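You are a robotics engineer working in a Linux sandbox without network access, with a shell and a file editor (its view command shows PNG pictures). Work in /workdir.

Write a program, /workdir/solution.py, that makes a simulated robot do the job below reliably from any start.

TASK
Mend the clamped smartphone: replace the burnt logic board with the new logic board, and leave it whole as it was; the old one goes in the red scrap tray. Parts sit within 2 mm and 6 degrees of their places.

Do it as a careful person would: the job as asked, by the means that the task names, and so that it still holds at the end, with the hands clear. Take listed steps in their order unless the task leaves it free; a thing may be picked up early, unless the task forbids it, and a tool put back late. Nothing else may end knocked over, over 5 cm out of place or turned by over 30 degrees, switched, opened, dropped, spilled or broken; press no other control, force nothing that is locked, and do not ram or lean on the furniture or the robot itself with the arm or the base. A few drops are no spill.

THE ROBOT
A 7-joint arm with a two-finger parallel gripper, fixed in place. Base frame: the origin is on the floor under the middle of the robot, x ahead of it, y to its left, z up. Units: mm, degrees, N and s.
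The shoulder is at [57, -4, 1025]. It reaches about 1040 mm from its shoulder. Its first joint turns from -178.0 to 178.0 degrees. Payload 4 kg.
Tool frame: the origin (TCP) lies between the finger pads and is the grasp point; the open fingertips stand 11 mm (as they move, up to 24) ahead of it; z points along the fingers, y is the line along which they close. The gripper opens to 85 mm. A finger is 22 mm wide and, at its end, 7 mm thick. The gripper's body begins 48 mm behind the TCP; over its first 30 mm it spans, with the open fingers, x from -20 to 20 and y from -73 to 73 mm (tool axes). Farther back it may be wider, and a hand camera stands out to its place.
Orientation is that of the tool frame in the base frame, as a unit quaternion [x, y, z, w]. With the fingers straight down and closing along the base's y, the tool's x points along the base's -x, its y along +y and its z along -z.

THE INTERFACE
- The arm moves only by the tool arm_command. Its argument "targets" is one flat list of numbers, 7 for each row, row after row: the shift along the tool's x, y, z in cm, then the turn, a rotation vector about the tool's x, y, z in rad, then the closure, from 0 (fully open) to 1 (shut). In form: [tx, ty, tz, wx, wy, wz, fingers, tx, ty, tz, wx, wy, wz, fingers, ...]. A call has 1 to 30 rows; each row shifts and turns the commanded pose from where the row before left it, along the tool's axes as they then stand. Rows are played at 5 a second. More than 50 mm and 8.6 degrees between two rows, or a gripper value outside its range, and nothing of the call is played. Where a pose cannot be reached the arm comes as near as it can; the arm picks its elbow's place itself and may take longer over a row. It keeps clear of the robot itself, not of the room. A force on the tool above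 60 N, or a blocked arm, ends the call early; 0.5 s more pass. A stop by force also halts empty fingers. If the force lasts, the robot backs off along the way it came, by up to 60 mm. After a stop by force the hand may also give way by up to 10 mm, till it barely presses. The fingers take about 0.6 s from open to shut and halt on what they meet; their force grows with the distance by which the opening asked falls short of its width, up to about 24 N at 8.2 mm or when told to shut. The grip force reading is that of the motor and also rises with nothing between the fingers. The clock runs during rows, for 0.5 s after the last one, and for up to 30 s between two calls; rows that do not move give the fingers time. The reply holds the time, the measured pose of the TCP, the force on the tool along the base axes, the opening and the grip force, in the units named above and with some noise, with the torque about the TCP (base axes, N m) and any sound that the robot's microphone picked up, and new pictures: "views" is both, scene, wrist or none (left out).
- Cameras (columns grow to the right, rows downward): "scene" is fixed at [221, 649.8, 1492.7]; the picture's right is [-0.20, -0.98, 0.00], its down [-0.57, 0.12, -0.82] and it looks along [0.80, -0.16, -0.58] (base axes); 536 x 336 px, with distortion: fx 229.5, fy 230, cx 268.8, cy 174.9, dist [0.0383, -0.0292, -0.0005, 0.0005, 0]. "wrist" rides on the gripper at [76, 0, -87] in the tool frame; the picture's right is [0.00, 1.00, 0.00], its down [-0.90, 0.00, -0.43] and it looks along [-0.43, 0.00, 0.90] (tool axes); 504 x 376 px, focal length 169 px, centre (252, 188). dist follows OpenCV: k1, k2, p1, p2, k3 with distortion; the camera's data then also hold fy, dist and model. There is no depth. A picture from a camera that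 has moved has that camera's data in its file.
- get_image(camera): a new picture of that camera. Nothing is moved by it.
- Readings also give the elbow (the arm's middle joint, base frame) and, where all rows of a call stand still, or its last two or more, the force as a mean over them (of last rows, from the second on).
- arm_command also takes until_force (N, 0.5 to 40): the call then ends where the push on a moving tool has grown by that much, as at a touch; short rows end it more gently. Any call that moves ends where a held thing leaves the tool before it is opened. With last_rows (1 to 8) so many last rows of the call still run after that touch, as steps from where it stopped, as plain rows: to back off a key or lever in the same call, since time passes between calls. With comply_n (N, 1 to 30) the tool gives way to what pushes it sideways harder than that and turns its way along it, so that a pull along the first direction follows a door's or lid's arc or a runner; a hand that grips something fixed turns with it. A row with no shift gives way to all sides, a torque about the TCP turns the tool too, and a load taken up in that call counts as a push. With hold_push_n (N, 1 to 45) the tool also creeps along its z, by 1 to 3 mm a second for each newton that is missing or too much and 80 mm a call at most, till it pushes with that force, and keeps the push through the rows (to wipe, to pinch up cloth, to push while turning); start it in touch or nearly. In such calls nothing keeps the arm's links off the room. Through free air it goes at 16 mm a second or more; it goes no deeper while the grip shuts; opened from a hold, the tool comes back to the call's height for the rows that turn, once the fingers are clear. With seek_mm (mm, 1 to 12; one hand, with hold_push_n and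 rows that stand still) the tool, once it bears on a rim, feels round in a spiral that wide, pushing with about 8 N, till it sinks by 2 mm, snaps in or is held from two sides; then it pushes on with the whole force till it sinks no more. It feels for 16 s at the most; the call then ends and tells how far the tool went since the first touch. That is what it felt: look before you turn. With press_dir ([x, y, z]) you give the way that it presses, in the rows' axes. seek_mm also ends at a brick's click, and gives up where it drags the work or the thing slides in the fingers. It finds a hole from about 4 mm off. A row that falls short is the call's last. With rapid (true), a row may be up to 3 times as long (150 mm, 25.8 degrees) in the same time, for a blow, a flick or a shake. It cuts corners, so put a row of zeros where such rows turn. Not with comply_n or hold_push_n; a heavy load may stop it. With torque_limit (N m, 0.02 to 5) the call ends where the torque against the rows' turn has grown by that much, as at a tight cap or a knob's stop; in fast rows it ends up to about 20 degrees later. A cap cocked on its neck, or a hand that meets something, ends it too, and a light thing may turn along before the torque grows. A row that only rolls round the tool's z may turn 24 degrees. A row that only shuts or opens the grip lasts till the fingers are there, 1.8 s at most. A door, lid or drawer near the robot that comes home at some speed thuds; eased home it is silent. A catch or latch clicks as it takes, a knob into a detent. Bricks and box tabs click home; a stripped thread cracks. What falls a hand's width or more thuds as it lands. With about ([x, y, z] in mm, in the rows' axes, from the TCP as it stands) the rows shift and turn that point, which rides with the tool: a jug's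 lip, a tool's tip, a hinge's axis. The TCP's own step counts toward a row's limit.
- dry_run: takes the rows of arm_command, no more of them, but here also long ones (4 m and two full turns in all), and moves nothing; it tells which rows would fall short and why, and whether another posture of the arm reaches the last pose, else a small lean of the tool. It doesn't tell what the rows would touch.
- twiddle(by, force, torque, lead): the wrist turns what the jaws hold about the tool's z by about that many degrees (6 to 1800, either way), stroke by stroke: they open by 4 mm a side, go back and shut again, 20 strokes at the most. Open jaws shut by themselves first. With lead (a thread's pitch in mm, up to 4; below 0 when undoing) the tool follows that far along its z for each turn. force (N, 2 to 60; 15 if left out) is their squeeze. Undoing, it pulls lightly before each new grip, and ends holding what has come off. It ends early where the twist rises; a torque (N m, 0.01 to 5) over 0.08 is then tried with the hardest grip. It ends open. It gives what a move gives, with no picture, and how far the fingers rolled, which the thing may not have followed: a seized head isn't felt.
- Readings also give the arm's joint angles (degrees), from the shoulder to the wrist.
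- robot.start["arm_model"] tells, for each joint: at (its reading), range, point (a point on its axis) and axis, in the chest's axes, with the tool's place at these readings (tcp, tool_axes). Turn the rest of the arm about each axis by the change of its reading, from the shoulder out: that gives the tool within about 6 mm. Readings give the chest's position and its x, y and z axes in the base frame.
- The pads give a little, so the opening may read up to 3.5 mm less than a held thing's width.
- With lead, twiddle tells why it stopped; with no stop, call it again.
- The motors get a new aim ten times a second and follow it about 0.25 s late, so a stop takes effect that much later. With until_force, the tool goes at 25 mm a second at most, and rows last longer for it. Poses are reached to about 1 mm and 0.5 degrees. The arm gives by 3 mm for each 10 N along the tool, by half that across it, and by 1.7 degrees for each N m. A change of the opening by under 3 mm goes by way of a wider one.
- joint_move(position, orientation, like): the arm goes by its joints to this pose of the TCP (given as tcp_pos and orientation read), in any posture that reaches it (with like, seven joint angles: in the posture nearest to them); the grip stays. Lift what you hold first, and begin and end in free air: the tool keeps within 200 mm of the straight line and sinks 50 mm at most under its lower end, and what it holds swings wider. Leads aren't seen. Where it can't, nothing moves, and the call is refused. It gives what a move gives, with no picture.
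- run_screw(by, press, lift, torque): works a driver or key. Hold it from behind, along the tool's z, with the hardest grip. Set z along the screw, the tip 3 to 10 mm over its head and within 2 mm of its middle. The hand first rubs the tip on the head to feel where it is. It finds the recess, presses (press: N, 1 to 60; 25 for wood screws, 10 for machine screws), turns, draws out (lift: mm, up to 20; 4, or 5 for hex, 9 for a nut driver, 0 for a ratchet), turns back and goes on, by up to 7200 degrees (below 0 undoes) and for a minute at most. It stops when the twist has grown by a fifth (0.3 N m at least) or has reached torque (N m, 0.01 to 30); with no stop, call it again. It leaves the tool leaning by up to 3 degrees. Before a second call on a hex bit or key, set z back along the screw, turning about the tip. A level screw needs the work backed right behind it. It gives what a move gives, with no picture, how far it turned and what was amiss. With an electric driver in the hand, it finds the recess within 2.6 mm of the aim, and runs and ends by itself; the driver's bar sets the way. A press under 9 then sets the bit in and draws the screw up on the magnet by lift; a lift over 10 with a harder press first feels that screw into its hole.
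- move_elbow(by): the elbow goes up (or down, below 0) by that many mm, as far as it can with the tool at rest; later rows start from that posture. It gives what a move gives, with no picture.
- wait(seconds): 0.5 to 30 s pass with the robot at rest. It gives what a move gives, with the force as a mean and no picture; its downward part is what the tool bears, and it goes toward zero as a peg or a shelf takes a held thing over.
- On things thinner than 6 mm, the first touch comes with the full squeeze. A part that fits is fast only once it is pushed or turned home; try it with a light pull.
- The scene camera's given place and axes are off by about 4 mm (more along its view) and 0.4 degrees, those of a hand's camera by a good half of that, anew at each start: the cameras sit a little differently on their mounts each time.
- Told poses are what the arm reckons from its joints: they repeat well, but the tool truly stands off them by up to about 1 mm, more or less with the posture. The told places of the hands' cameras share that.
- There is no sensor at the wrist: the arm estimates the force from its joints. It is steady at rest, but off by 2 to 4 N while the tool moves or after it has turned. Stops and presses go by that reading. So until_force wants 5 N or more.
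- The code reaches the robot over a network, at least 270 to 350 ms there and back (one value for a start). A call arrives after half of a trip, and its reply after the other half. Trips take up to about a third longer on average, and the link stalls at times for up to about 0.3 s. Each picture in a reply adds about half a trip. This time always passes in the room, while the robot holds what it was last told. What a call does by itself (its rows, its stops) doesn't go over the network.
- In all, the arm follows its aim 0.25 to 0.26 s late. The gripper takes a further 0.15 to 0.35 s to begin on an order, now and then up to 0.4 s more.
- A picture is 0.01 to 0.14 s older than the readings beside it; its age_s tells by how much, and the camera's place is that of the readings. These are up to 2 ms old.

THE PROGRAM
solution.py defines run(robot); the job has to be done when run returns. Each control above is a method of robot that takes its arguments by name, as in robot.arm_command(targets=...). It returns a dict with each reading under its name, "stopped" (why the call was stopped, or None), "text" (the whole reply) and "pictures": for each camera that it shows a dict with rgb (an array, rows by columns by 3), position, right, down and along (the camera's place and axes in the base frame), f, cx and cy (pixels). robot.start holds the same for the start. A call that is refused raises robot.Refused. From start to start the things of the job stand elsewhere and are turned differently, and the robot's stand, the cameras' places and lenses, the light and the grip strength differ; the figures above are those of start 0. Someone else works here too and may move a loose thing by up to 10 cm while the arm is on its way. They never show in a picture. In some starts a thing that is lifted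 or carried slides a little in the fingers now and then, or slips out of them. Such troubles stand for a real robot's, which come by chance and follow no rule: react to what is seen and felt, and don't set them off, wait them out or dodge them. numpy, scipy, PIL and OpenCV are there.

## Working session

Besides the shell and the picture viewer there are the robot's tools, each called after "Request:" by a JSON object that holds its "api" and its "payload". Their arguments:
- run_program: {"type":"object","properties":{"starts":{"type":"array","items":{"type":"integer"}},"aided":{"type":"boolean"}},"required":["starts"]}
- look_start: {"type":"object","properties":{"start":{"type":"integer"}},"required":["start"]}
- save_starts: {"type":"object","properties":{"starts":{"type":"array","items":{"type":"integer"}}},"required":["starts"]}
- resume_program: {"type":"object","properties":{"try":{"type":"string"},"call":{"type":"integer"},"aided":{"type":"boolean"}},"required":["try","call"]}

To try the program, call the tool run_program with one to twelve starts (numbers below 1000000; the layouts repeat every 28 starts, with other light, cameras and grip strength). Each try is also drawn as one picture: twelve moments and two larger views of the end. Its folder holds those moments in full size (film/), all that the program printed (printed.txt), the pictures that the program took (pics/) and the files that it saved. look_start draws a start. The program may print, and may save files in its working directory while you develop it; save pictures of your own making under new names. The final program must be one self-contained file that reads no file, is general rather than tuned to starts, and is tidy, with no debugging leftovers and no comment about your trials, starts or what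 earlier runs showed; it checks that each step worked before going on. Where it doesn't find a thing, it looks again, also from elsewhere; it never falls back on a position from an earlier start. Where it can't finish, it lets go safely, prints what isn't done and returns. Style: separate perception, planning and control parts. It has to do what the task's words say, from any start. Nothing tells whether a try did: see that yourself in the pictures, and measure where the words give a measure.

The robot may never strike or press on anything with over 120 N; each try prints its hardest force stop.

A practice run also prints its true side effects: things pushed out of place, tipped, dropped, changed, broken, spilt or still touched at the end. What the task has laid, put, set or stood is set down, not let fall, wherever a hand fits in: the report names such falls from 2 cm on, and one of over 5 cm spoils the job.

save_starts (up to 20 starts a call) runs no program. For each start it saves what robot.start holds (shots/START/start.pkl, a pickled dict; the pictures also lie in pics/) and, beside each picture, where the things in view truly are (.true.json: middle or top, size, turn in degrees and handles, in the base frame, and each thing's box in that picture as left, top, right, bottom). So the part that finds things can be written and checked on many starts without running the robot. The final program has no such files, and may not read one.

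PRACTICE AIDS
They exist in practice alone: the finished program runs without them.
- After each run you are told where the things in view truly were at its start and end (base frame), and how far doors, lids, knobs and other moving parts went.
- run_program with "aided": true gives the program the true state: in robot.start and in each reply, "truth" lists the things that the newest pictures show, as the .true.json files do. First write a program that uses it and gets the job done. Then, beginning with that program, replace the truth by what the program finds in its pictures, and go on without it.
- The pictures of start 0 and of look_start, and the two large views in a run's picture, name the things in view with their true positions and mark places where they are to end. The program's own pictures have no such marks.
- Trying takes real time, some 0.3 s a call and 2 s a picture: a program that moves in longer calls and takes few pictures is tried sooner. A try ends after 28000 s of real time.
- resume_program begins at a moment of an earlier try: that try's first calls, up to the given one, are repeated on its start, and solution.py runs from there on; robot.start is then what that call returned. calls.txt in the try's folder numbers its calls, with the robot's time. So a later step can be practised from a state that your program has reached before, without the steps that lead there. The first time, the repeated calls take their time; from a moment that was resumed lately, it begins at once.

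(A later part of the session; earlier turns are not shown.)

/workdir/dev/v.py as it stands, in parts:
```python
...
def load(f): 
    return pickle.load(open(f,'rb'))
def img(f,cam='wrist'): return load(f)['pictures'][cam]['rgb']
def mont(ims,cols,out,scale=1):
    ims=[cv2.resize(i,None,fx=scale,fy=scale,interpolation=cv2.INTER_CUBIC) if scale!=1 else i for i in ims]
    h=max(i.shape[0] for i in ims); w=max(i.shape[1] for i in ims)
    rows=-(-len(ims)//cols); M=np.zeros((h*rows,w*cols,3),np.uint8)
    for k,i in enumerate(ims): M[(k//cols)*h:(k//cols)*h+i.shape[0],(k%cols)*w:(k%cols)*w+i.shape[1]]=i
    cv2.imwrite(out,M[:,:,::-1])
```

View /tmp/a.png

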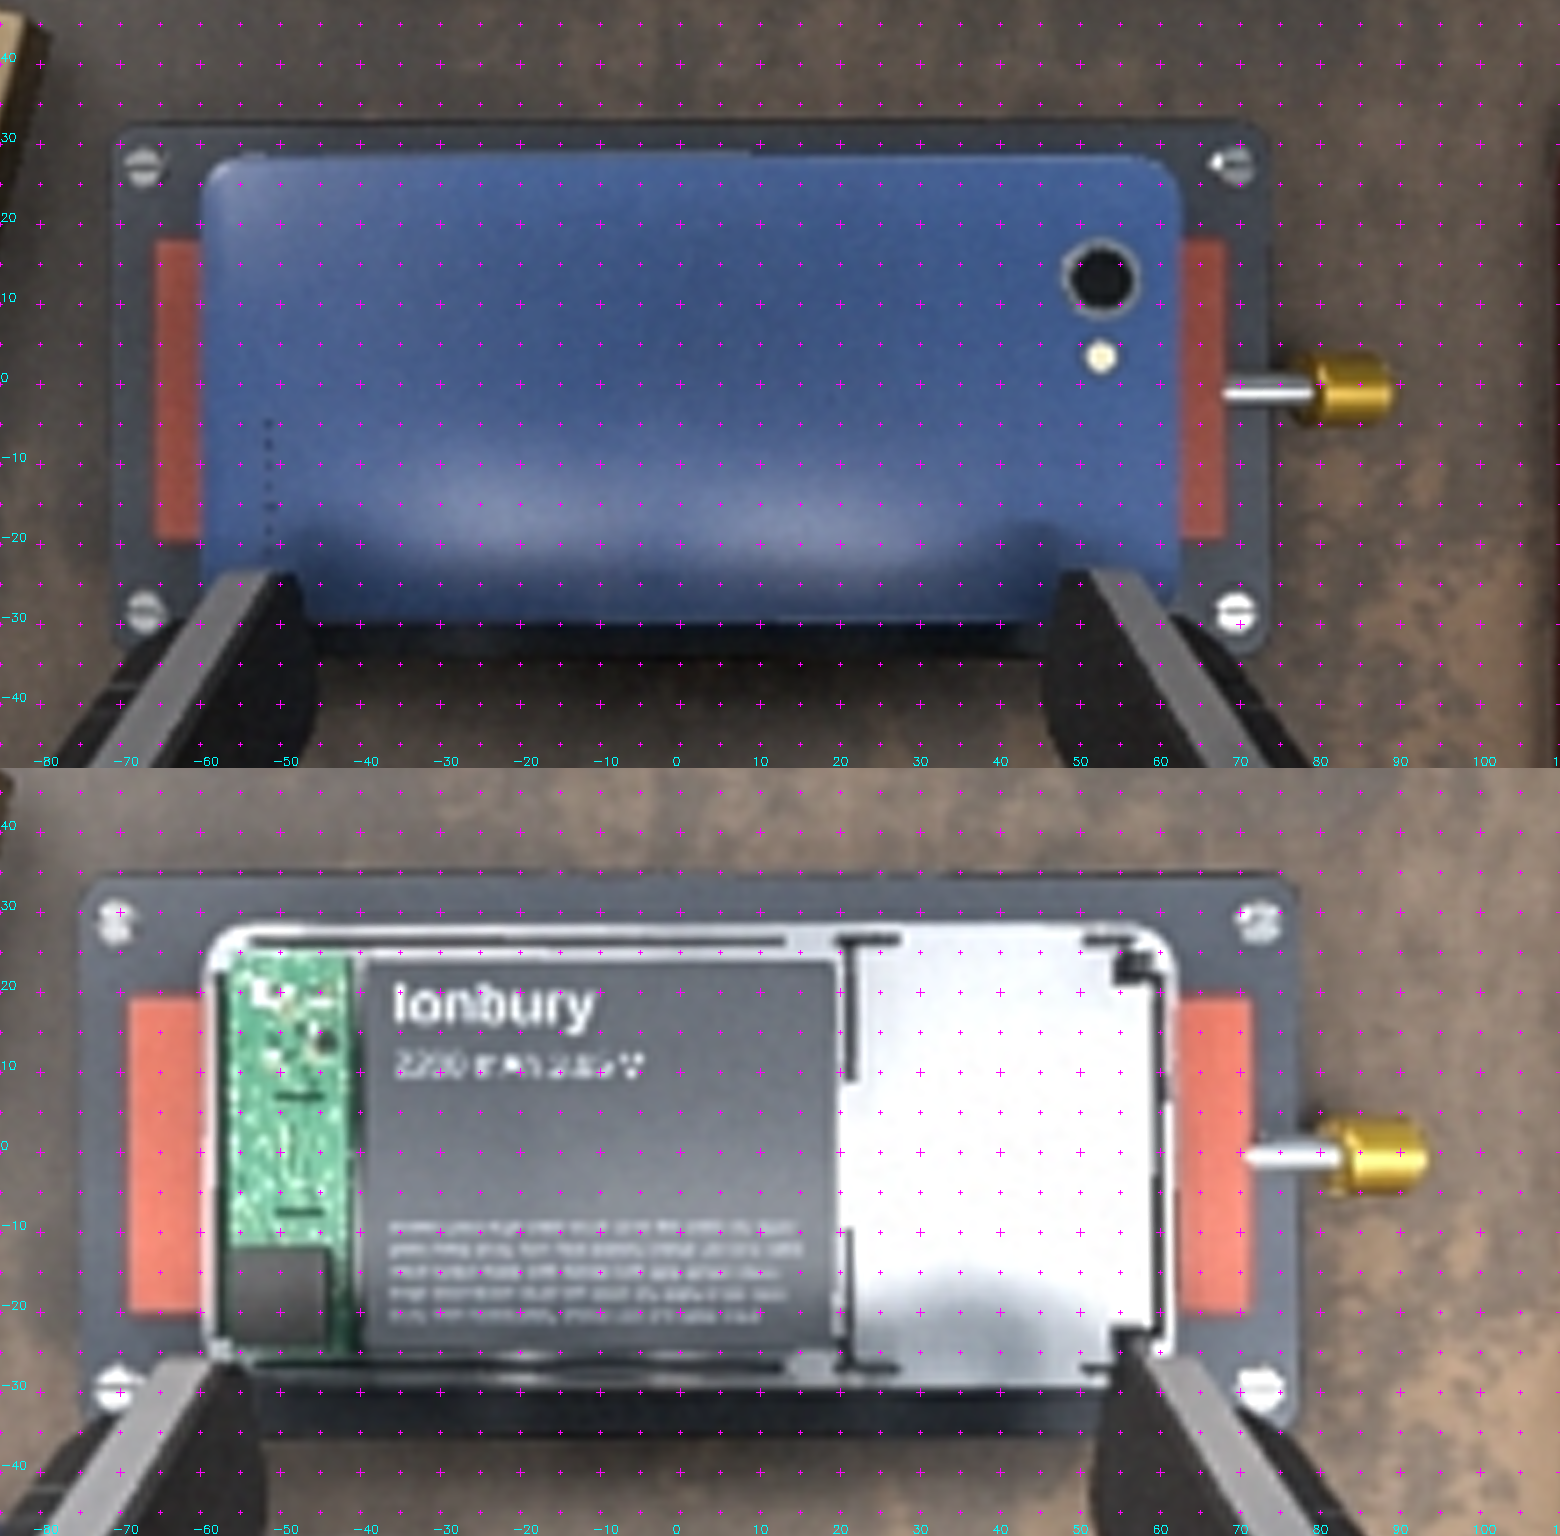

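View /tmp/b.png

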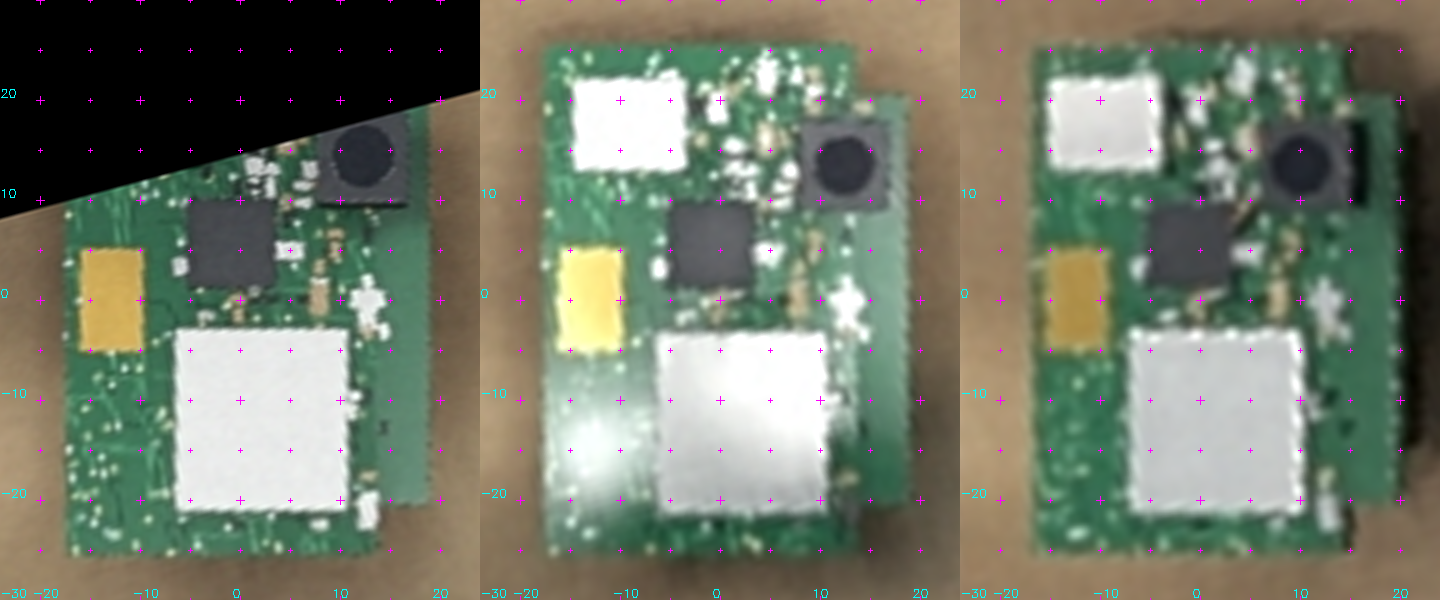

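```bash
cd /workdir; ls; ls dev runs; cat dev/lib.py
```

```text
dev
pics
runs
shots
solution.py
start0
dev:
cal.py
e1.py
e2.py
e3.py
e4.py
e5.py
e6.py
e7.py
e8.py
lib.py
meas.py
v.py

runs:
002_start1
004_start0
005_start0
006_start0
007_start0
008_start0
009_start0
010_start0
011_start0
012_start0
013_start0
014_start0
015_start0
016_start0
import numpy as np, pickle, cv2
from scipy.spatial.transform import Rotation as Rot

def unit(v):
    v=np.asarray(v,float); return v/np.linalg.norm(v)

def down_R(yaw_deg, pitch_deg=0.0, roll_deg=0.0):
    """tool x points (horizontally) along yaw; pitch about tool y"""
    a=np.radians(yaw_deg)
    x=np.array([np.cos(a),np.sin(a),0]); z=np.array([0,0,-1.]); y=np.cross(z,x)
    return np.column_stack([x,y,z])@Rot.from_euler('y',pitch_deg,degrees=True).as_matrix()@Rot.from_euler('x',roll_deg,degrees=True).as_matrix()

class Arm:
    def __init__(s,robot):
        s.r=robot; s.last=robot.start; s.grip=max(0.,min(1.,1-robot.start['gripper_width']/85.)) if robot.start['gripper_width']<84 else 0.
        s.sync(); s.n=0
    def sync(s):
        s.p=np.array(s.last['tcp_pos'],float); s.R=Rot.from_quat(s.last['orientation']).as_matrix()
    def rows(s,p,R,step=40.,ang=8.,grip=None):
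        g=s.grip if grip is None else grip
        rv=Rot.from_matrix(s.R.T@R).as_rotvec()
        n=int(max(1,np.ceil(np.linalg.norm(p-s.p)/step),np.ceil(np.degrees(np.linalg.norm(rv))/ang)))
        out=[]; Rc=s.R.copy()
        for i in range(n):
            d=Rc.T@((p-s.p)/n)
            out.append([*(d/10),*(rv/n),g]); Rc=Rc@Rot.from_rotvec(rv/n).as_matrix()
        return out
    def go(s,p,R=None,step=40.,ang=8.,grip=None,views=None,settle=0,**kw):
        p=np.array(p,float); R=s.R if R is None else R
        rows=s.rows(p,R,step,ang,grip)
        if grip is not None: s.grip=grip
        rows+= [[0,0,0,0,0,0,s.grip]]*settle
        while rows:
            ch,rows=rows[:30],rows[30:]
            k=dict(kw)
            if views and not rows: k['views']=views
            s.last=s.r.arm_command(targets=[float(v) for r in ch for v in r],**k)
            if s.last['stopped']:
                 s.sync(); return s.last
        s.p=p; s.R=R
        return s.last
    def show(s,tag=''):
        l=s.last
        print(tag,'t',l['t'],'p',l['tcp_pos'],'cmd',np.round(s.p,1),'F',l['ft_force'],'T',l['wrist_torque'],'w',l['gripper_width'],'gf',l['grasp_force'],'stop',(l['stopped'] or '')[:50])
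    def snap(s,name,cam='wrist'):
        r=s.r.get_image(camera=cam)
        pic=r['pictures'][cam]
        pickle.dump({k:v for k,v in r.items()},open(f'{name}.pkl','wb'))
        return r
    def cam_go(s,cam_pos,R,**kw):
        return s.go(np.array(cam_pos)-R@np.array([76,0,-87.]),R,**kw)

class Kin:
    def __init__(s,start):
        m=start['arm_model']; s.at=np.array(m['at']); s.rng=np.array(m['range'])
        c=np.array(start['chest position']); s.pt=np.array(m['point'])+c; s.ax=np.array([unit(a) for a in m['axis']])
        s.tcp=np.array(m['tcp'])+c; s.R0=Rot.from_quat(start['orientation']).as_matrix()
    def fk(s,q):
        R=np.eye(3); t=np.zeros(3); pts=[]
        for i in range(7):
            pts.append(R@s.pt[i]+t)
            Ri=Rot.from_rotvec(s.ax[i]*np.radians(q[i]-s.at[i])).as_matrix()
            t=R@(s.pt[i]-Ri@s.pt[i])+t; R=R@Ri
        return R@s.tcp+t,R@s.R0,pts
    def ik(s,p,R,q0,w=0.05):
        from scipy.optimize import least_squares
        def f(q):
            a,b,_=s.fk(q)
            return np.r_[a-p,300*Rot.from_matrix(b@R.T).as_rotvec(),w*(q-q0)*np.array([.2,.2,1,.2,1,.2,.2])]
        lo,hi=s.rng[:,0]+3,s.rng[:,1]-3
        r=least_squares(f,np.clip(q0,lo+.1,hi-.1),bounds=(lo,hi))
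        return r.x,np.linalg.norm(r.fun[:6])

def jmove(a,p,R,like):
    a.last=a.r.joint_move(position=[float(x) for x in p],orientation=[float(x) for x in Rot.from_matrix(R).as_quat()],like=[float(x) for x in like])
    a.sync()
    return a.last

U=unit([1,-1,0]); V=unit([1,1,0]); Z=np.array([0,0,1.])
def clo(w): return float(np.clip(1-w/85.,0,1))
def grip(a,c,n=4):
    a.grip=c
    a.last=a.r.arm_command(targets=[0,0,0,0,0,0,c]*n); return a.last
def truth(r,names=None):
    for t in r['truth']:
        if names is None or any(n in t['name'] for n in names): print('   ',{k:v for k,v in t.items() if k!='box'})
def extra(a):
    print('    ',[l for l in a.last['text'].split('\n') if not any(l.startswith(k) for k in ('stopped','t:','tcp_pos','orient','ft_force','wrist_t','gripper_w','grasp_f','joint','elbow','chest'))])
PARTS=['shell','logic','cover','flex','cable','plate','phone','frame','shield','batt','clamp']
def fine(a,p,R=None,tol=0.25,n=4,verbose=True,gain=0.5):
    """go, then correct by the measured pose"""
    p=np.array(p,float); R=a.R.copy() if R is None else R
    a.go(p,R,step=20)
    for i in range(n):
        e=p-np.array(a.last['tcp_pos']); Rm=Rot.from_quat(a.last['orientation']).as_matrix()
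        er=Rot.from_matrix(R@Rm.T)
        if verbose: print('   fine',np.round(e,1),np.round(np.degrees(er.as_rotvec()),2))
        if np.linalg.norm(e)<tol and er.magnitude()<0.004: break
        a.go(a.p+gain*e,Rot.from_rotvec(er.as_rotvec()*gain*0.5).as_matrix()@a.R)
def closeups(a,W,tag,u0=39):
    a.go(a.p*[1,1,0]+Z*860)
    for i,(yaw,du,dv) in enumerate([(45,0,-8),(-45,-10,0)]):
        R=down_R(yaw,-12)
        a.cam_go(W(u0+du,dv,920),R)
        a.cam_go(W(u0+du,dv,875),R,settle=1); a.show(); a.snap(f'{tag}{i}')
        a.go(a.p+Z*50)
    R=down_R(45,0); a.cam_go(W(u0,70,930),R);  a.cam_go(W(u0,50,895),R,settle=1); a.snap(f'{tag}2')
    R=down_R(45,55); a.go(a.p+Z*50); a.cam_go(W(u0,-115,930),R);  a.cam_go(W(u0,-115,893),R,settle=1); a.show(); a.snap(f'{tag}3')
    a.go(a.p+Z*50)
def squeeze(a,w,n=5,hold=2):
    g0=a.grip
    a.last=a.r.arm_command(targets=[x for g in np.linspace(g0,clo(w),n+1)[1:] for x in [0,0,0,0,0,0,float(g)]]+[0,0,0,0,0,0,clo(w)]*hold); a.grip=clo(w)
def tip(w): return float(np.interp(w,[0,10,24,36,48,58,70,78,85.3],[24.9,25.2,24.8,23.9,22.3,20.3,17.3,14.7,11.8]))
def probe(a,tag,p,R,w,depth=12):
    a.go(a.p*[1,1,0]+Z*(p[2]+tip(w)+15)); a.go(p+Z*(tip(w)+15),R,grip=clo(w),settle=2)
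    fine(a,p+Z*(tip(w)+2),R,n=2,verbose=False)
    a.go(a.p-Z*depth,step=1,until_force=5); a.show(tag); print('      tip z',round(a.last['tcp_pos'][2]-tip(a.last['gripper_width']),2))
def uvz(d): return np.round([d@U,d@V,d[2]],1)
def tolerance(a,seat,R,offs,N,push=5,lift=7):
    for du,dv in offs:
        fine(a,seat+U*du+V*dv+Z*lift,R,n=2,verbose=False); s0=uvz(np.array(a.last['tcp_pos'])-seat)
        a.go(a.p-Z*(lift+4),step=1,until_force=5); s1=uvz(np.array(a.last['tcp_pos'])-seat); h=[l for l in a.last['text'].split('\n') if 'heard' in l]
        a.go(a.p-Z*push,step=1,settle=2); s2=uvz(np.array(a.last['tcp_pos'])-seat); h+=['|']+[l for l in a.last['text'].split('\n') if 'heard' in l]
        F=uvz(np.array(a.last['mean force']))
        r=a.r.get_image(camera='wrist'); t=[(t['centre'],t['yaw'],t['tilt']) for t in r['truth'] if N in t['name']]
        a.go(a.p+Z*(push+lift),step=2); h+=['|']+[l for l in a.last['text'].split('\n') if 'heard' in l]
        print((du,dv),s0,s1,s2,'F',F,h,t,a.last['gripper_width'])
```

```bash
cd /workdir; cat dev/cal.py; cat dev/meas.py; cat dev/v.py; cat dev/e8.py
```

```text
import numpy as np, cv2, pickle
from scipy.spatial.transform import Rotation as Rot
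from scipy.optimize import least_squares
np.set_printoptions(suppress=True,precision=3,linewidth=160)
U=np.array([1,-1,0])/2**.5; V=np.array([1,1,0])/2**.5; Z=np.array([0,0,1.])
def load(f): return pickle.load(open(f,'rb'))
class View:
    def __init__(s,r):
        if isinstance(r,str): r=load(r)
        p=r['pictures']['wrist']; s.r=r; s.rgb=p['rgb']; s.f=p['f']; s.c=np.array([p['cx'],p['cy']],float)
        M=np.column_stack([p['right'],p['down'],p['along']]); u,_,vt=np.linalg.svd(M); s.R=u@vt; s.p=np.array(p['position'],float)
    def pose(s,cal): return s.p+s.R@cal[:3], s.R@Rot.from_rotvec(np.radians(cal[3:6])).as_matrix()
    def proj(s,X,cal):
        p,R=s.pose(cal); c=(X-p)@R; f=s.f+(cal[6] if len(cal)>6 else 0)
        return c[...,:2]/c[...,2:]*f+s.c-0.5
    def back(s,px,z,cal):
        p,R=s.pose(cal); f=s.f+(cal[6] if len(cal)>6 else 0)
        d=np.concatenate([(px+0.5-s.c)/f,np.ones(px.shape[:-1]+(1,))],-1)@R.T
        return p+d*((z-p[2])/d[...,2])[...,None]
    def rect(s,O,ur,vr,z,res,cal,U=U,V=V):
        uu,vv=np.meshgrid(np.arange(ur[0],ur[1],res),np.arange(vr[1],vr[0],-res))
        X=np.array([O[0],O[1],z])+uu[...,None]*U+vv[...,None]*V
        px=s.proj(X,cal).astype(np.float32)
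        return cv2.remap(s.rgb,px[...,0],px[...,1],cv2.INTER_CUBIC),px
def matches(views,O,cal,z=760,res=1.0,ur=(-260,260),vr=(-150,200),h=12,sr=6):
    Rs=[]
    for v in views:
        im,px=v.rect(O,ur,vr,z,res,cal)
        g=cv2.cvtColor(im,cv2.COLOR_RGB2GRAY).astype(np.float32); g=np.log(g+10); g=cv2.GaussianBlur(g,(0,0),0.8)-cv2.GaussianBlur(g,(0,0),4)
        sc=np.minimum(np.linalg.norm(np.gradient(px,axis=0),axis=-1),np.linalg.norm(np.gradient(px,axis=1),axis=-1))
        ok=(px[...,0]>2)&(px[...,0]<501)&(px[...,1]>2)&((px[...,1]<205)|((abs(px[...,0]-252)<45)&(px[...,1]<280)))&(sc>0.6)
        ok&=(im[...,0].astype(int)>im[...,2]-3)&(im[...,0]<1.7*im[...,1])
        ok=cv2.erode(ok.astype(np.uint8),np.ones((2*h+1,2*h+1)))>0
        Rs.append((g,ok,px))
    out=[]
    for i in range(len(views)):
        for j in range(i+1,len(views)):
            gi,oi,pi=Rs[i]; gj,oj,pj=Rs[j]
            for y in range(h+sr,gi.shape[0]-h-sr,16):
                for x in range(h+sr,gi.shape[1]-h-sr,16):
                    if not(oi[y,x] and oj[y,x]): continue
                    m=cv2.matchTemplate(gj[y-h-sr:y+h+sr+1,x-h-sr:x+h+sr+1],gi[y-h:y+h+1,x-h:x+h+1],cv2.TM_CCOEFF_NORMED)
                    b,a=np.unravel_index(m.argmax(),m.shape)
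                    if m[b,a]<0.7 or min(a,b)==0 or max(a,b)==2*sr: continue
                    gx=(m[b,a+1]-m[b,a-1])/2; gy=(m[b+1,a]-m[b-1,a])/2
                    hxx=m[b,a+1]+m[b,a-1]-2*m[b,a]; hyy=m[b+1,a]+m[b-1,a]-2*m[b,a]; hxy=(m[b+1,a+1]+m[b-1,a-1]-m[b+1,a-1]-m[b-1,a+1])/4
                    H=np.array([[hxx,hxy],[hxy,hyy]])
                    if np.linalg.eigvalsh(H).max()>-0.04: continue
                    d=-np.linalg.solve(H,[gx,gy])
                    q=cv2.getRectSubPix(pj[...,0],(1,1),(x+a-sr+d[0],y+b-sr+d[1]))[0,0],cv2.getRectSubPix(pj[...,1],(1,1),(x+a-sr+d[0],y+b-sr+d[1]))[0,0]
                    out.append((i,j,*pi[y,x],*q))
    return np.array(out)
def solve(views,M,x0,usef=False,zfix=None,off=0.3):
    n=len(views)
    def f(x):
        cal=np.r_[x[:6],x[6] if usef else 0]; z=x[7] if zfix is None else zfix; o=x[8:].reshape(n,3)
        A=np.zeros((len(M),3));B=A.copy()
        for k,v in enumerate(views):
            a=M[:,0]==k; b=M[:,1]==k
            A[a]=v.back(M[a,2:4],z-o[k,2],cal)+o[k]
        for k,v in enumerate(views):
            b=M[:,1]==k; B[b,:2]=v.proj(A[b]-o[k],cal)-M[b,4:6]
        return np.r_[B[:,:2].ravel(),x[:3]/30,x[3:6]/3,x[6]/30,o.ravel()*0.15/off]
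    r=least_squares(f,x0,loss='soft_l1',f_scale=0.15)
    e=r.fun[:2*len(M)]
    return r.x,np.median(abs(e))
if __name__=='__main__':
    fs=[f'runs/005_start0/p{i}.pkl' for i in range(5)]+[f'runs/006_start0/i{i}.pkl' for i in range(3)]+[f'runs/007_start0/{n}.pkl' for n in 'a0 a1 a2 b0 b1 b2 b4'.split()]+[f'runs/004_start0/o{i}.pkl' for i in (2,3,4)]
    views=[View(f) for f in fs]; O=np.array([551.4,438.6]); x=np.r_[np.zeros(7),760,np.zeros(3*len(views))]
    for it in range(2):
        M=matches(views,O,x[:6]); print(len(M))
        x,e=solve(views,M,x); print(x[:8],e)
    print(x[8:].reshape(-1,3).T.round(2))
    x[6]=0
    for kw in [dict(usef=True),dict(zfix=760),dict(zfix=760,usef=True),dict(off=0.01)]:
        y,e=solve(views,M,x,**kw); print(kw,y[:8],e)
import sys; sys.path.insert(0,'/workdir/dev')
from cal import *
CAL0=np.array([0.595,0.55,-3.65,-0.026,0.074,-0.09]); O0=np.array([551.4,438.6])
def grid(f,ur,vr,z,res=0.1,O=O0,cal=CAL0,step=5,U=U,V=V,gain=1.0):
    v=View(f) if not isinstance(f,View) else f
    im,_=v.rect(O,ur,vr,z,res,cal,U,V); im=np.clip(im*gain,0,255).astype(np.uint8).copy()
    for u in range(int(np.ceil(ur[0]/step))*step,int(ur[1])+1,step):
        x=int(round((u-ur[0])/res))
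        for w in range(int(np.ceil(vr[0]/step))*step,int(vr[1])+1,step):
            y=int(round((vr[1]-w)/res)); cv2.drawMarker(im,(x,y),(255,0,255),cv2.MARKER_CROSS,5 if (u%10 or w%10) else 9,1)
            if u%10==0 and w==int(np.ceil(vr[0]/step))*step+step*0: cv2.putText(im,str(u),(x-8,im.shape[0]-3),0,0.4,(0,255,255),1)
            if w%10==0 and u==int(np.ceil(ur[0]/step))*step: cv2.putText(im,str(w),(0,y-3),0,0.4,(0,255,255),1)
    return im
def mont(ims,cols,out):
    h=max(i.shape[0] for i in ims); w=max(i.shape[1] for i in ims)
    rows=-(-len(ims)//cols); M=np.zeros((h*rows,w*cols,3),np.uint8)
    for k,i in enumerate(ims): M[(k//cols)*h:(k//cols)*h+i.shape[0],(k%cols)*w:(k%cols)*w+i.shape[1]]=i
    cv2.imwrite(out,M[:,:,::-1])
import sys,pickle,numpy as np,cv2
def load(f): 
    return pickle.load(open(f,'rb'))
def img(f,cam='wrist'): return load(f)['pictures'][cam]['rgb']
def mont(ims,cols,out,scale=1):
    ims=[cv2.resize(i,None,fx=scale,fy=scale,interpolation=cv2.INTER_CUBIC) if scale!=1 else i for i in ims]
    h=max(i.shape[0] for i in ims); w=max(i.shape[1] for i in ims)
    rows=-(-len(ims)//cols); M=np.zeros((h*rows,w*cols,3),np.uint8)
    for k,i in enumerate(ims): M[(k//cols)*h:(k//cols)*h+i.shape[0],(k%cols)*w:(k%cols)*w+i.shape[1]]=i
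    cv2.imwrite(out,M[:,:,::-1])
def run(robot):
    a=Arm(robot); w=robot.start['gripper_width']
    offs=[(0,0),(0.7,0),(-0.7,0),(0,.7),(0,-.7),(1.4,0),(-1.4,0),(0,1.4),(0,-1.4),(2.2,0),(-2.2,0),(0,2.2),(0,0)]
    if w<15:
        a.grip=clo(8); tolerance(a,np.array([572.2,418.1,808.5]),down_R(135,-12),offs,'ribbon',push=4)
    elif w<54:
        a.grip=1.; tolerance(a,np.array([579.2,411.2,804.5]),down_R(135),offs,'guard',push=6)
    else:
        a.grip=1.; tolerance(a,np.array([550.9,439.6,801.1]),down_R(135),offs,'shell',push=8,lift=10)
```

```bash
cd /workdir; python -c "
import sys; sys.path.insert(0,'dev')
from v import *
ims=[img(f'runs/005_start0/p{i}.pkl') for i in range(5)]+[img('runs/006_start0/g0.pkl'),img('runs/006_start0/i0.pkl'),img('runs/007_start0/b0.pkl'),img('runs/012_start0/d0.pkl')]
mont(ims,3,'/tmp/m1.png')
ims=[img(f'shots/{i}/start.pkl') for i in range(28)]
mont(ims,6,'/tmp/m2.png',0.62)
"; cat shots/0/pics/*true.json | head -80; ls shots/0 shots/0/pics
```

```text
{"time_s": 0.0, "things": [{"name": "new logic board", "centre": [463.0, 555.0, 779.0], "size": [36.0, 51.0, 5.0], "yaw": -60.0, "tilt": 0, "foot_top_z": [776.0, 781.0], "box": [273, 327, 295, 353]}, {"name": "back shell", "centre": [551.0, 439.0, 784.0], "size": [122.0, 58.0, 9.0], "yaw": -45.0, "tilt": 0, "foot_top_z": [780.0, 788.0], "box": [298, 276, 332, 320]}, {"name": "red scrap tray", "top": [662.0, 306.0, 764.0], "size": [84.0, 104.0], "yaw": -45.0}]}{"time_s": 0.0, "things": [{"name": "new logic board", "centre": [463.0, 555.0, 779.0], "size": [36.0, 51.0, 5.0], "yaw": -60.0, "tilt": 0, "foot_top_z": [776.0, 781.0], "box": [453, 134, 472, 159]}, {"name": "back shell", "centre": [551.0, 439.0, 784.0], "size": [122.0, 58.0, 9.0], "yaw": -45.0, "tilt": 0, "foot_top_z": [780.0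, 788.0], "box": [373, 159, 430, 204]}, {"name": "red scrap tray", "top": [662.0, 306.0, 764.0], "size": [84.0, 104.0], "yaw": -45.0}]}shots/0:
pics
start.pkl

shots/0/pics:
000_scene.json
000_scene.png
000_scene.true.json
000_wrist.json
000_wrist.png
000_wrist.true.json
```

View /tmp/m1.png

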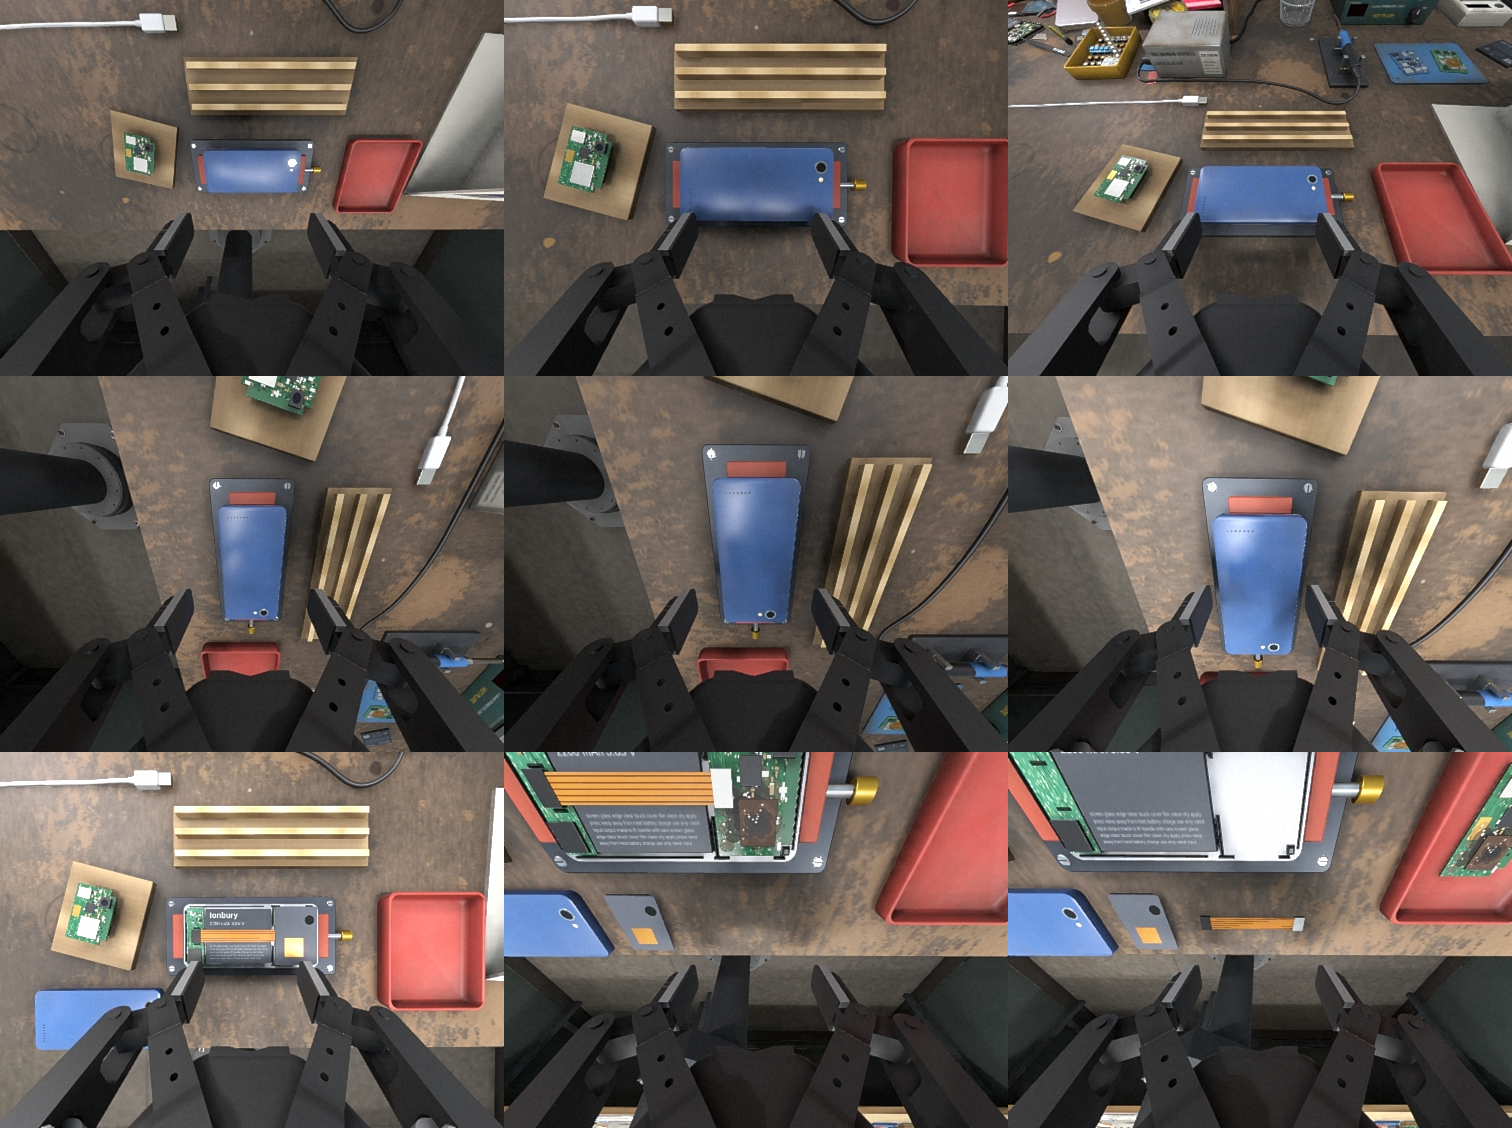

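View /tmp/m2.png

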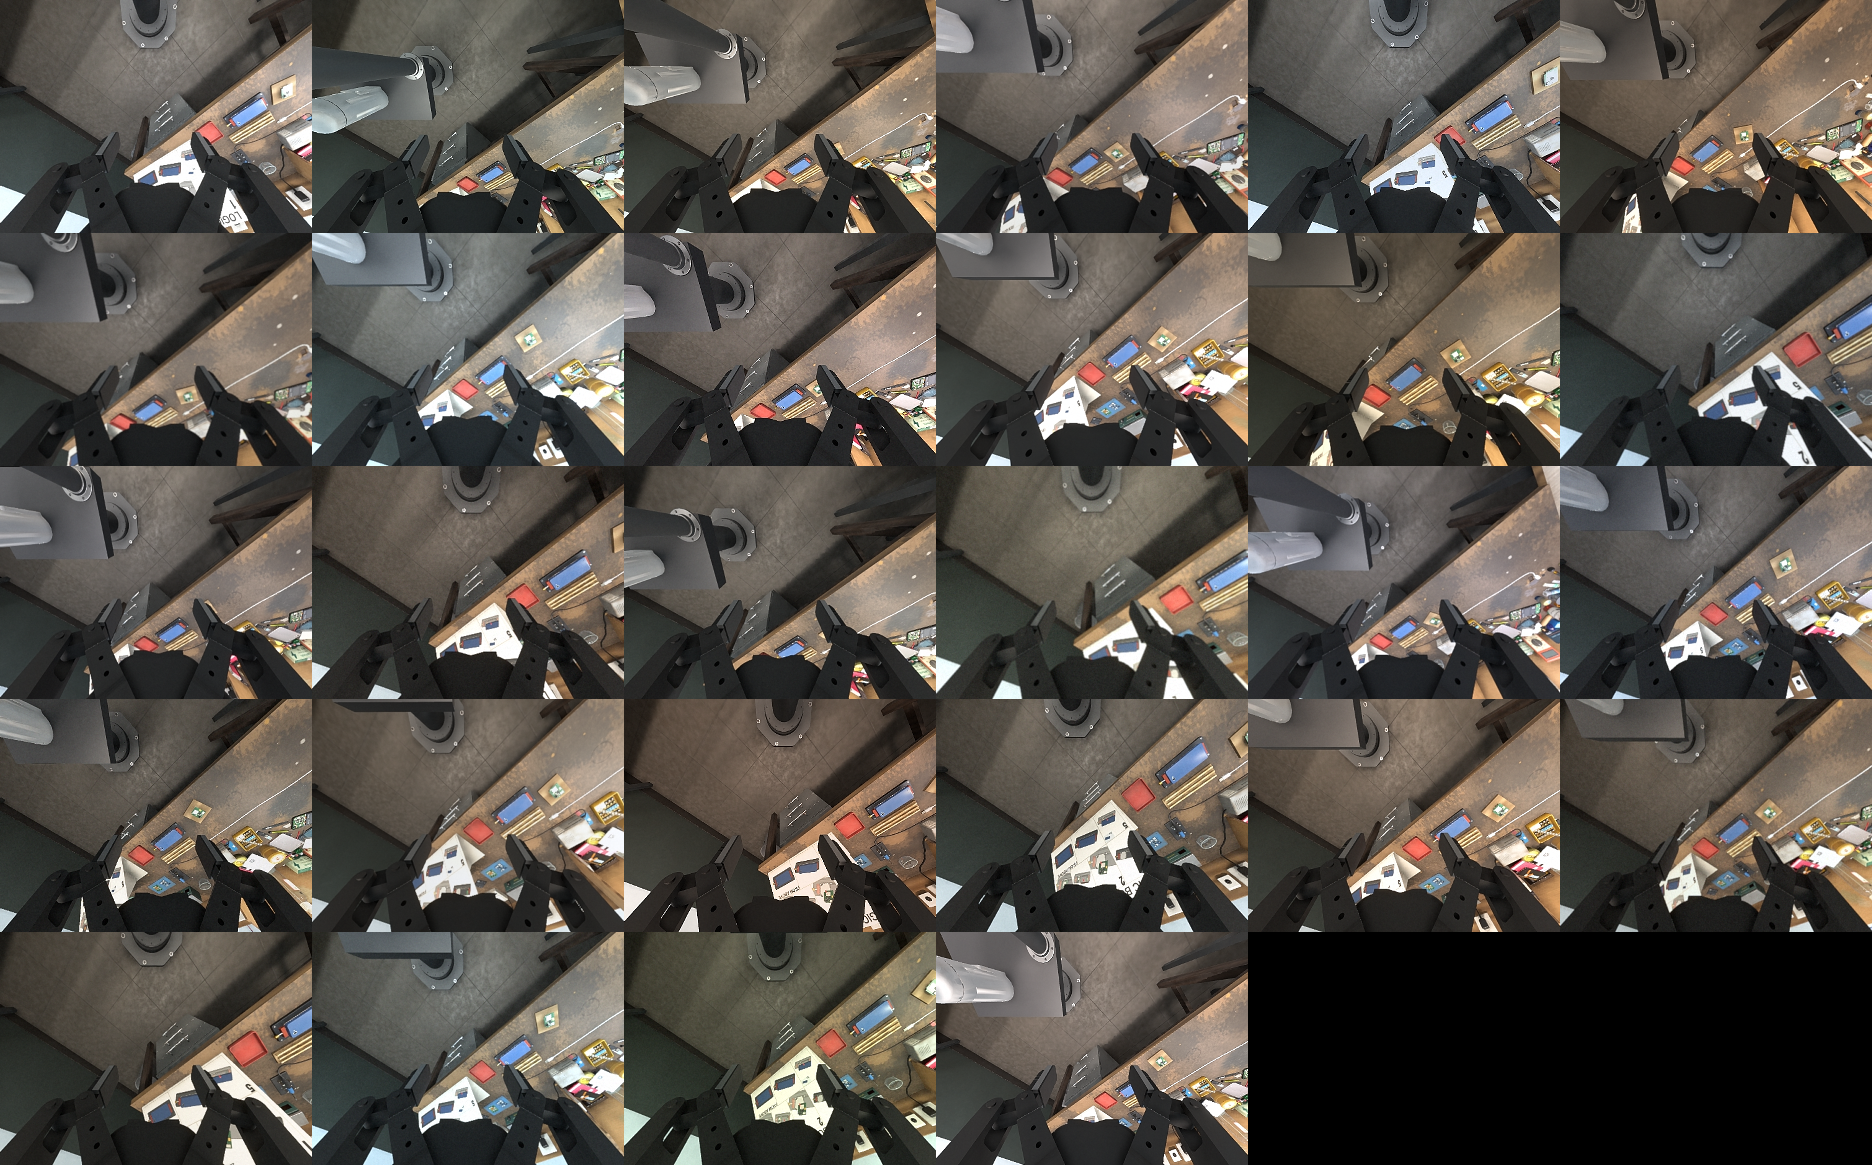

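```bash
cd /workdir; ls runs/006_start0/*.pkl runs/007_start0/*.pkl runs/008_start0/*.pkl runs/011_start0/*.pkl runs/012_start0/*.pkl | tr '\n' ' '; python -c "
import sys; sys.path.insert(0,'dev')
from v import *
fs=['006_start0/g0','006_start0/g1','007_start0/g0','007_start0/g1','011_start0/r1','011_start0/r2','012_start0/b0','012_start0/b1','012_start0/b2']
ims=[]
for f in fs:
    r=load(f'runs/{f}.pkl'); print(f,r['tcp_pos'],r['gripper_width'])
    ims.append(r['pictures']['wrist']['rgb'][70:320,130:374])
mont(ims,3,'/tmp/m1.png',2.4)
"
```

```text
runs/006_start0/g0.pkl runs/006_start0/g1.pkl runs/006_start0/g2.pkl runs/006_start0/i0.pkl runs/006_start0/i1.pkl runs/006_start0/i2.pkl runs/007_start0/a0.pkl runs/007_start0/a1.pkl runs/007_start0/a2.pkl runs/007_start0/a3.pkl runs/007_start0/b0.pkl runs/007_start0/b1.pkl runs/007_start0/b2.pkl runs/007_start0/b3.pkl runs/007_start0/b4.pkl runs/007_start0/g0.pkl runs/007_start0/g1.pkl runs/007_start0/g2.pkl runs/008_start0/b0.pkl runs/008_start0/b1.pkl runs/008_start0/b2.pkl runs/008_start0/c0.pkl runs/008_start0/c1.pkl runs/008_start0/c2.pkl runs/008_start0/c3.pkl runs/008_start0/d0.pkl runs/008_start0/d1.pkl runs/008_start0/d2.pkl runs/008_start0/d3.pkl runs/008_start0/d4.pkl runs/008_start0/d5.pkl runs/008_start0/d6.pkl runs/008_start0/d7.pkl runs/008_start0/d8.pkl runs/008_start0/r0.pkl runs/008_start0/r1.pkl runs/008_start0/r2.pkl runs/011_start0/r0.pkl runs/011_start0/r1.pkl runs/011_start0/r2.pkl runs/011_start0/r3.pkl runs/012_start0/b0.pkl runs/012_start0/b1.pkl runs/012_start0/b2.pkl runs/012_start0/c0.pkl runs/012_start0/c1.pkl runs/012_start0/c2.pkl runs/012_start0/c3.pkl runs/012_start0/c4.pkl runs/012_start0/d0.pkl runs/012_start0/d1.pkl runs/012_start0/d2.pkl runs/012_start0/d3.pkl runs/012_start0/d4.pkl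 runs/012_start0/r0.pkl Traceback (most recent call last):
  File "<string>", line 7, in <module>
    r=load(f'runs/{f}.pkl'); print(f,r['tcp_pos'],r['gripper_width'])
                                     ~^^^^^^^^^^^
KeyError: 'tcp_pos'
```

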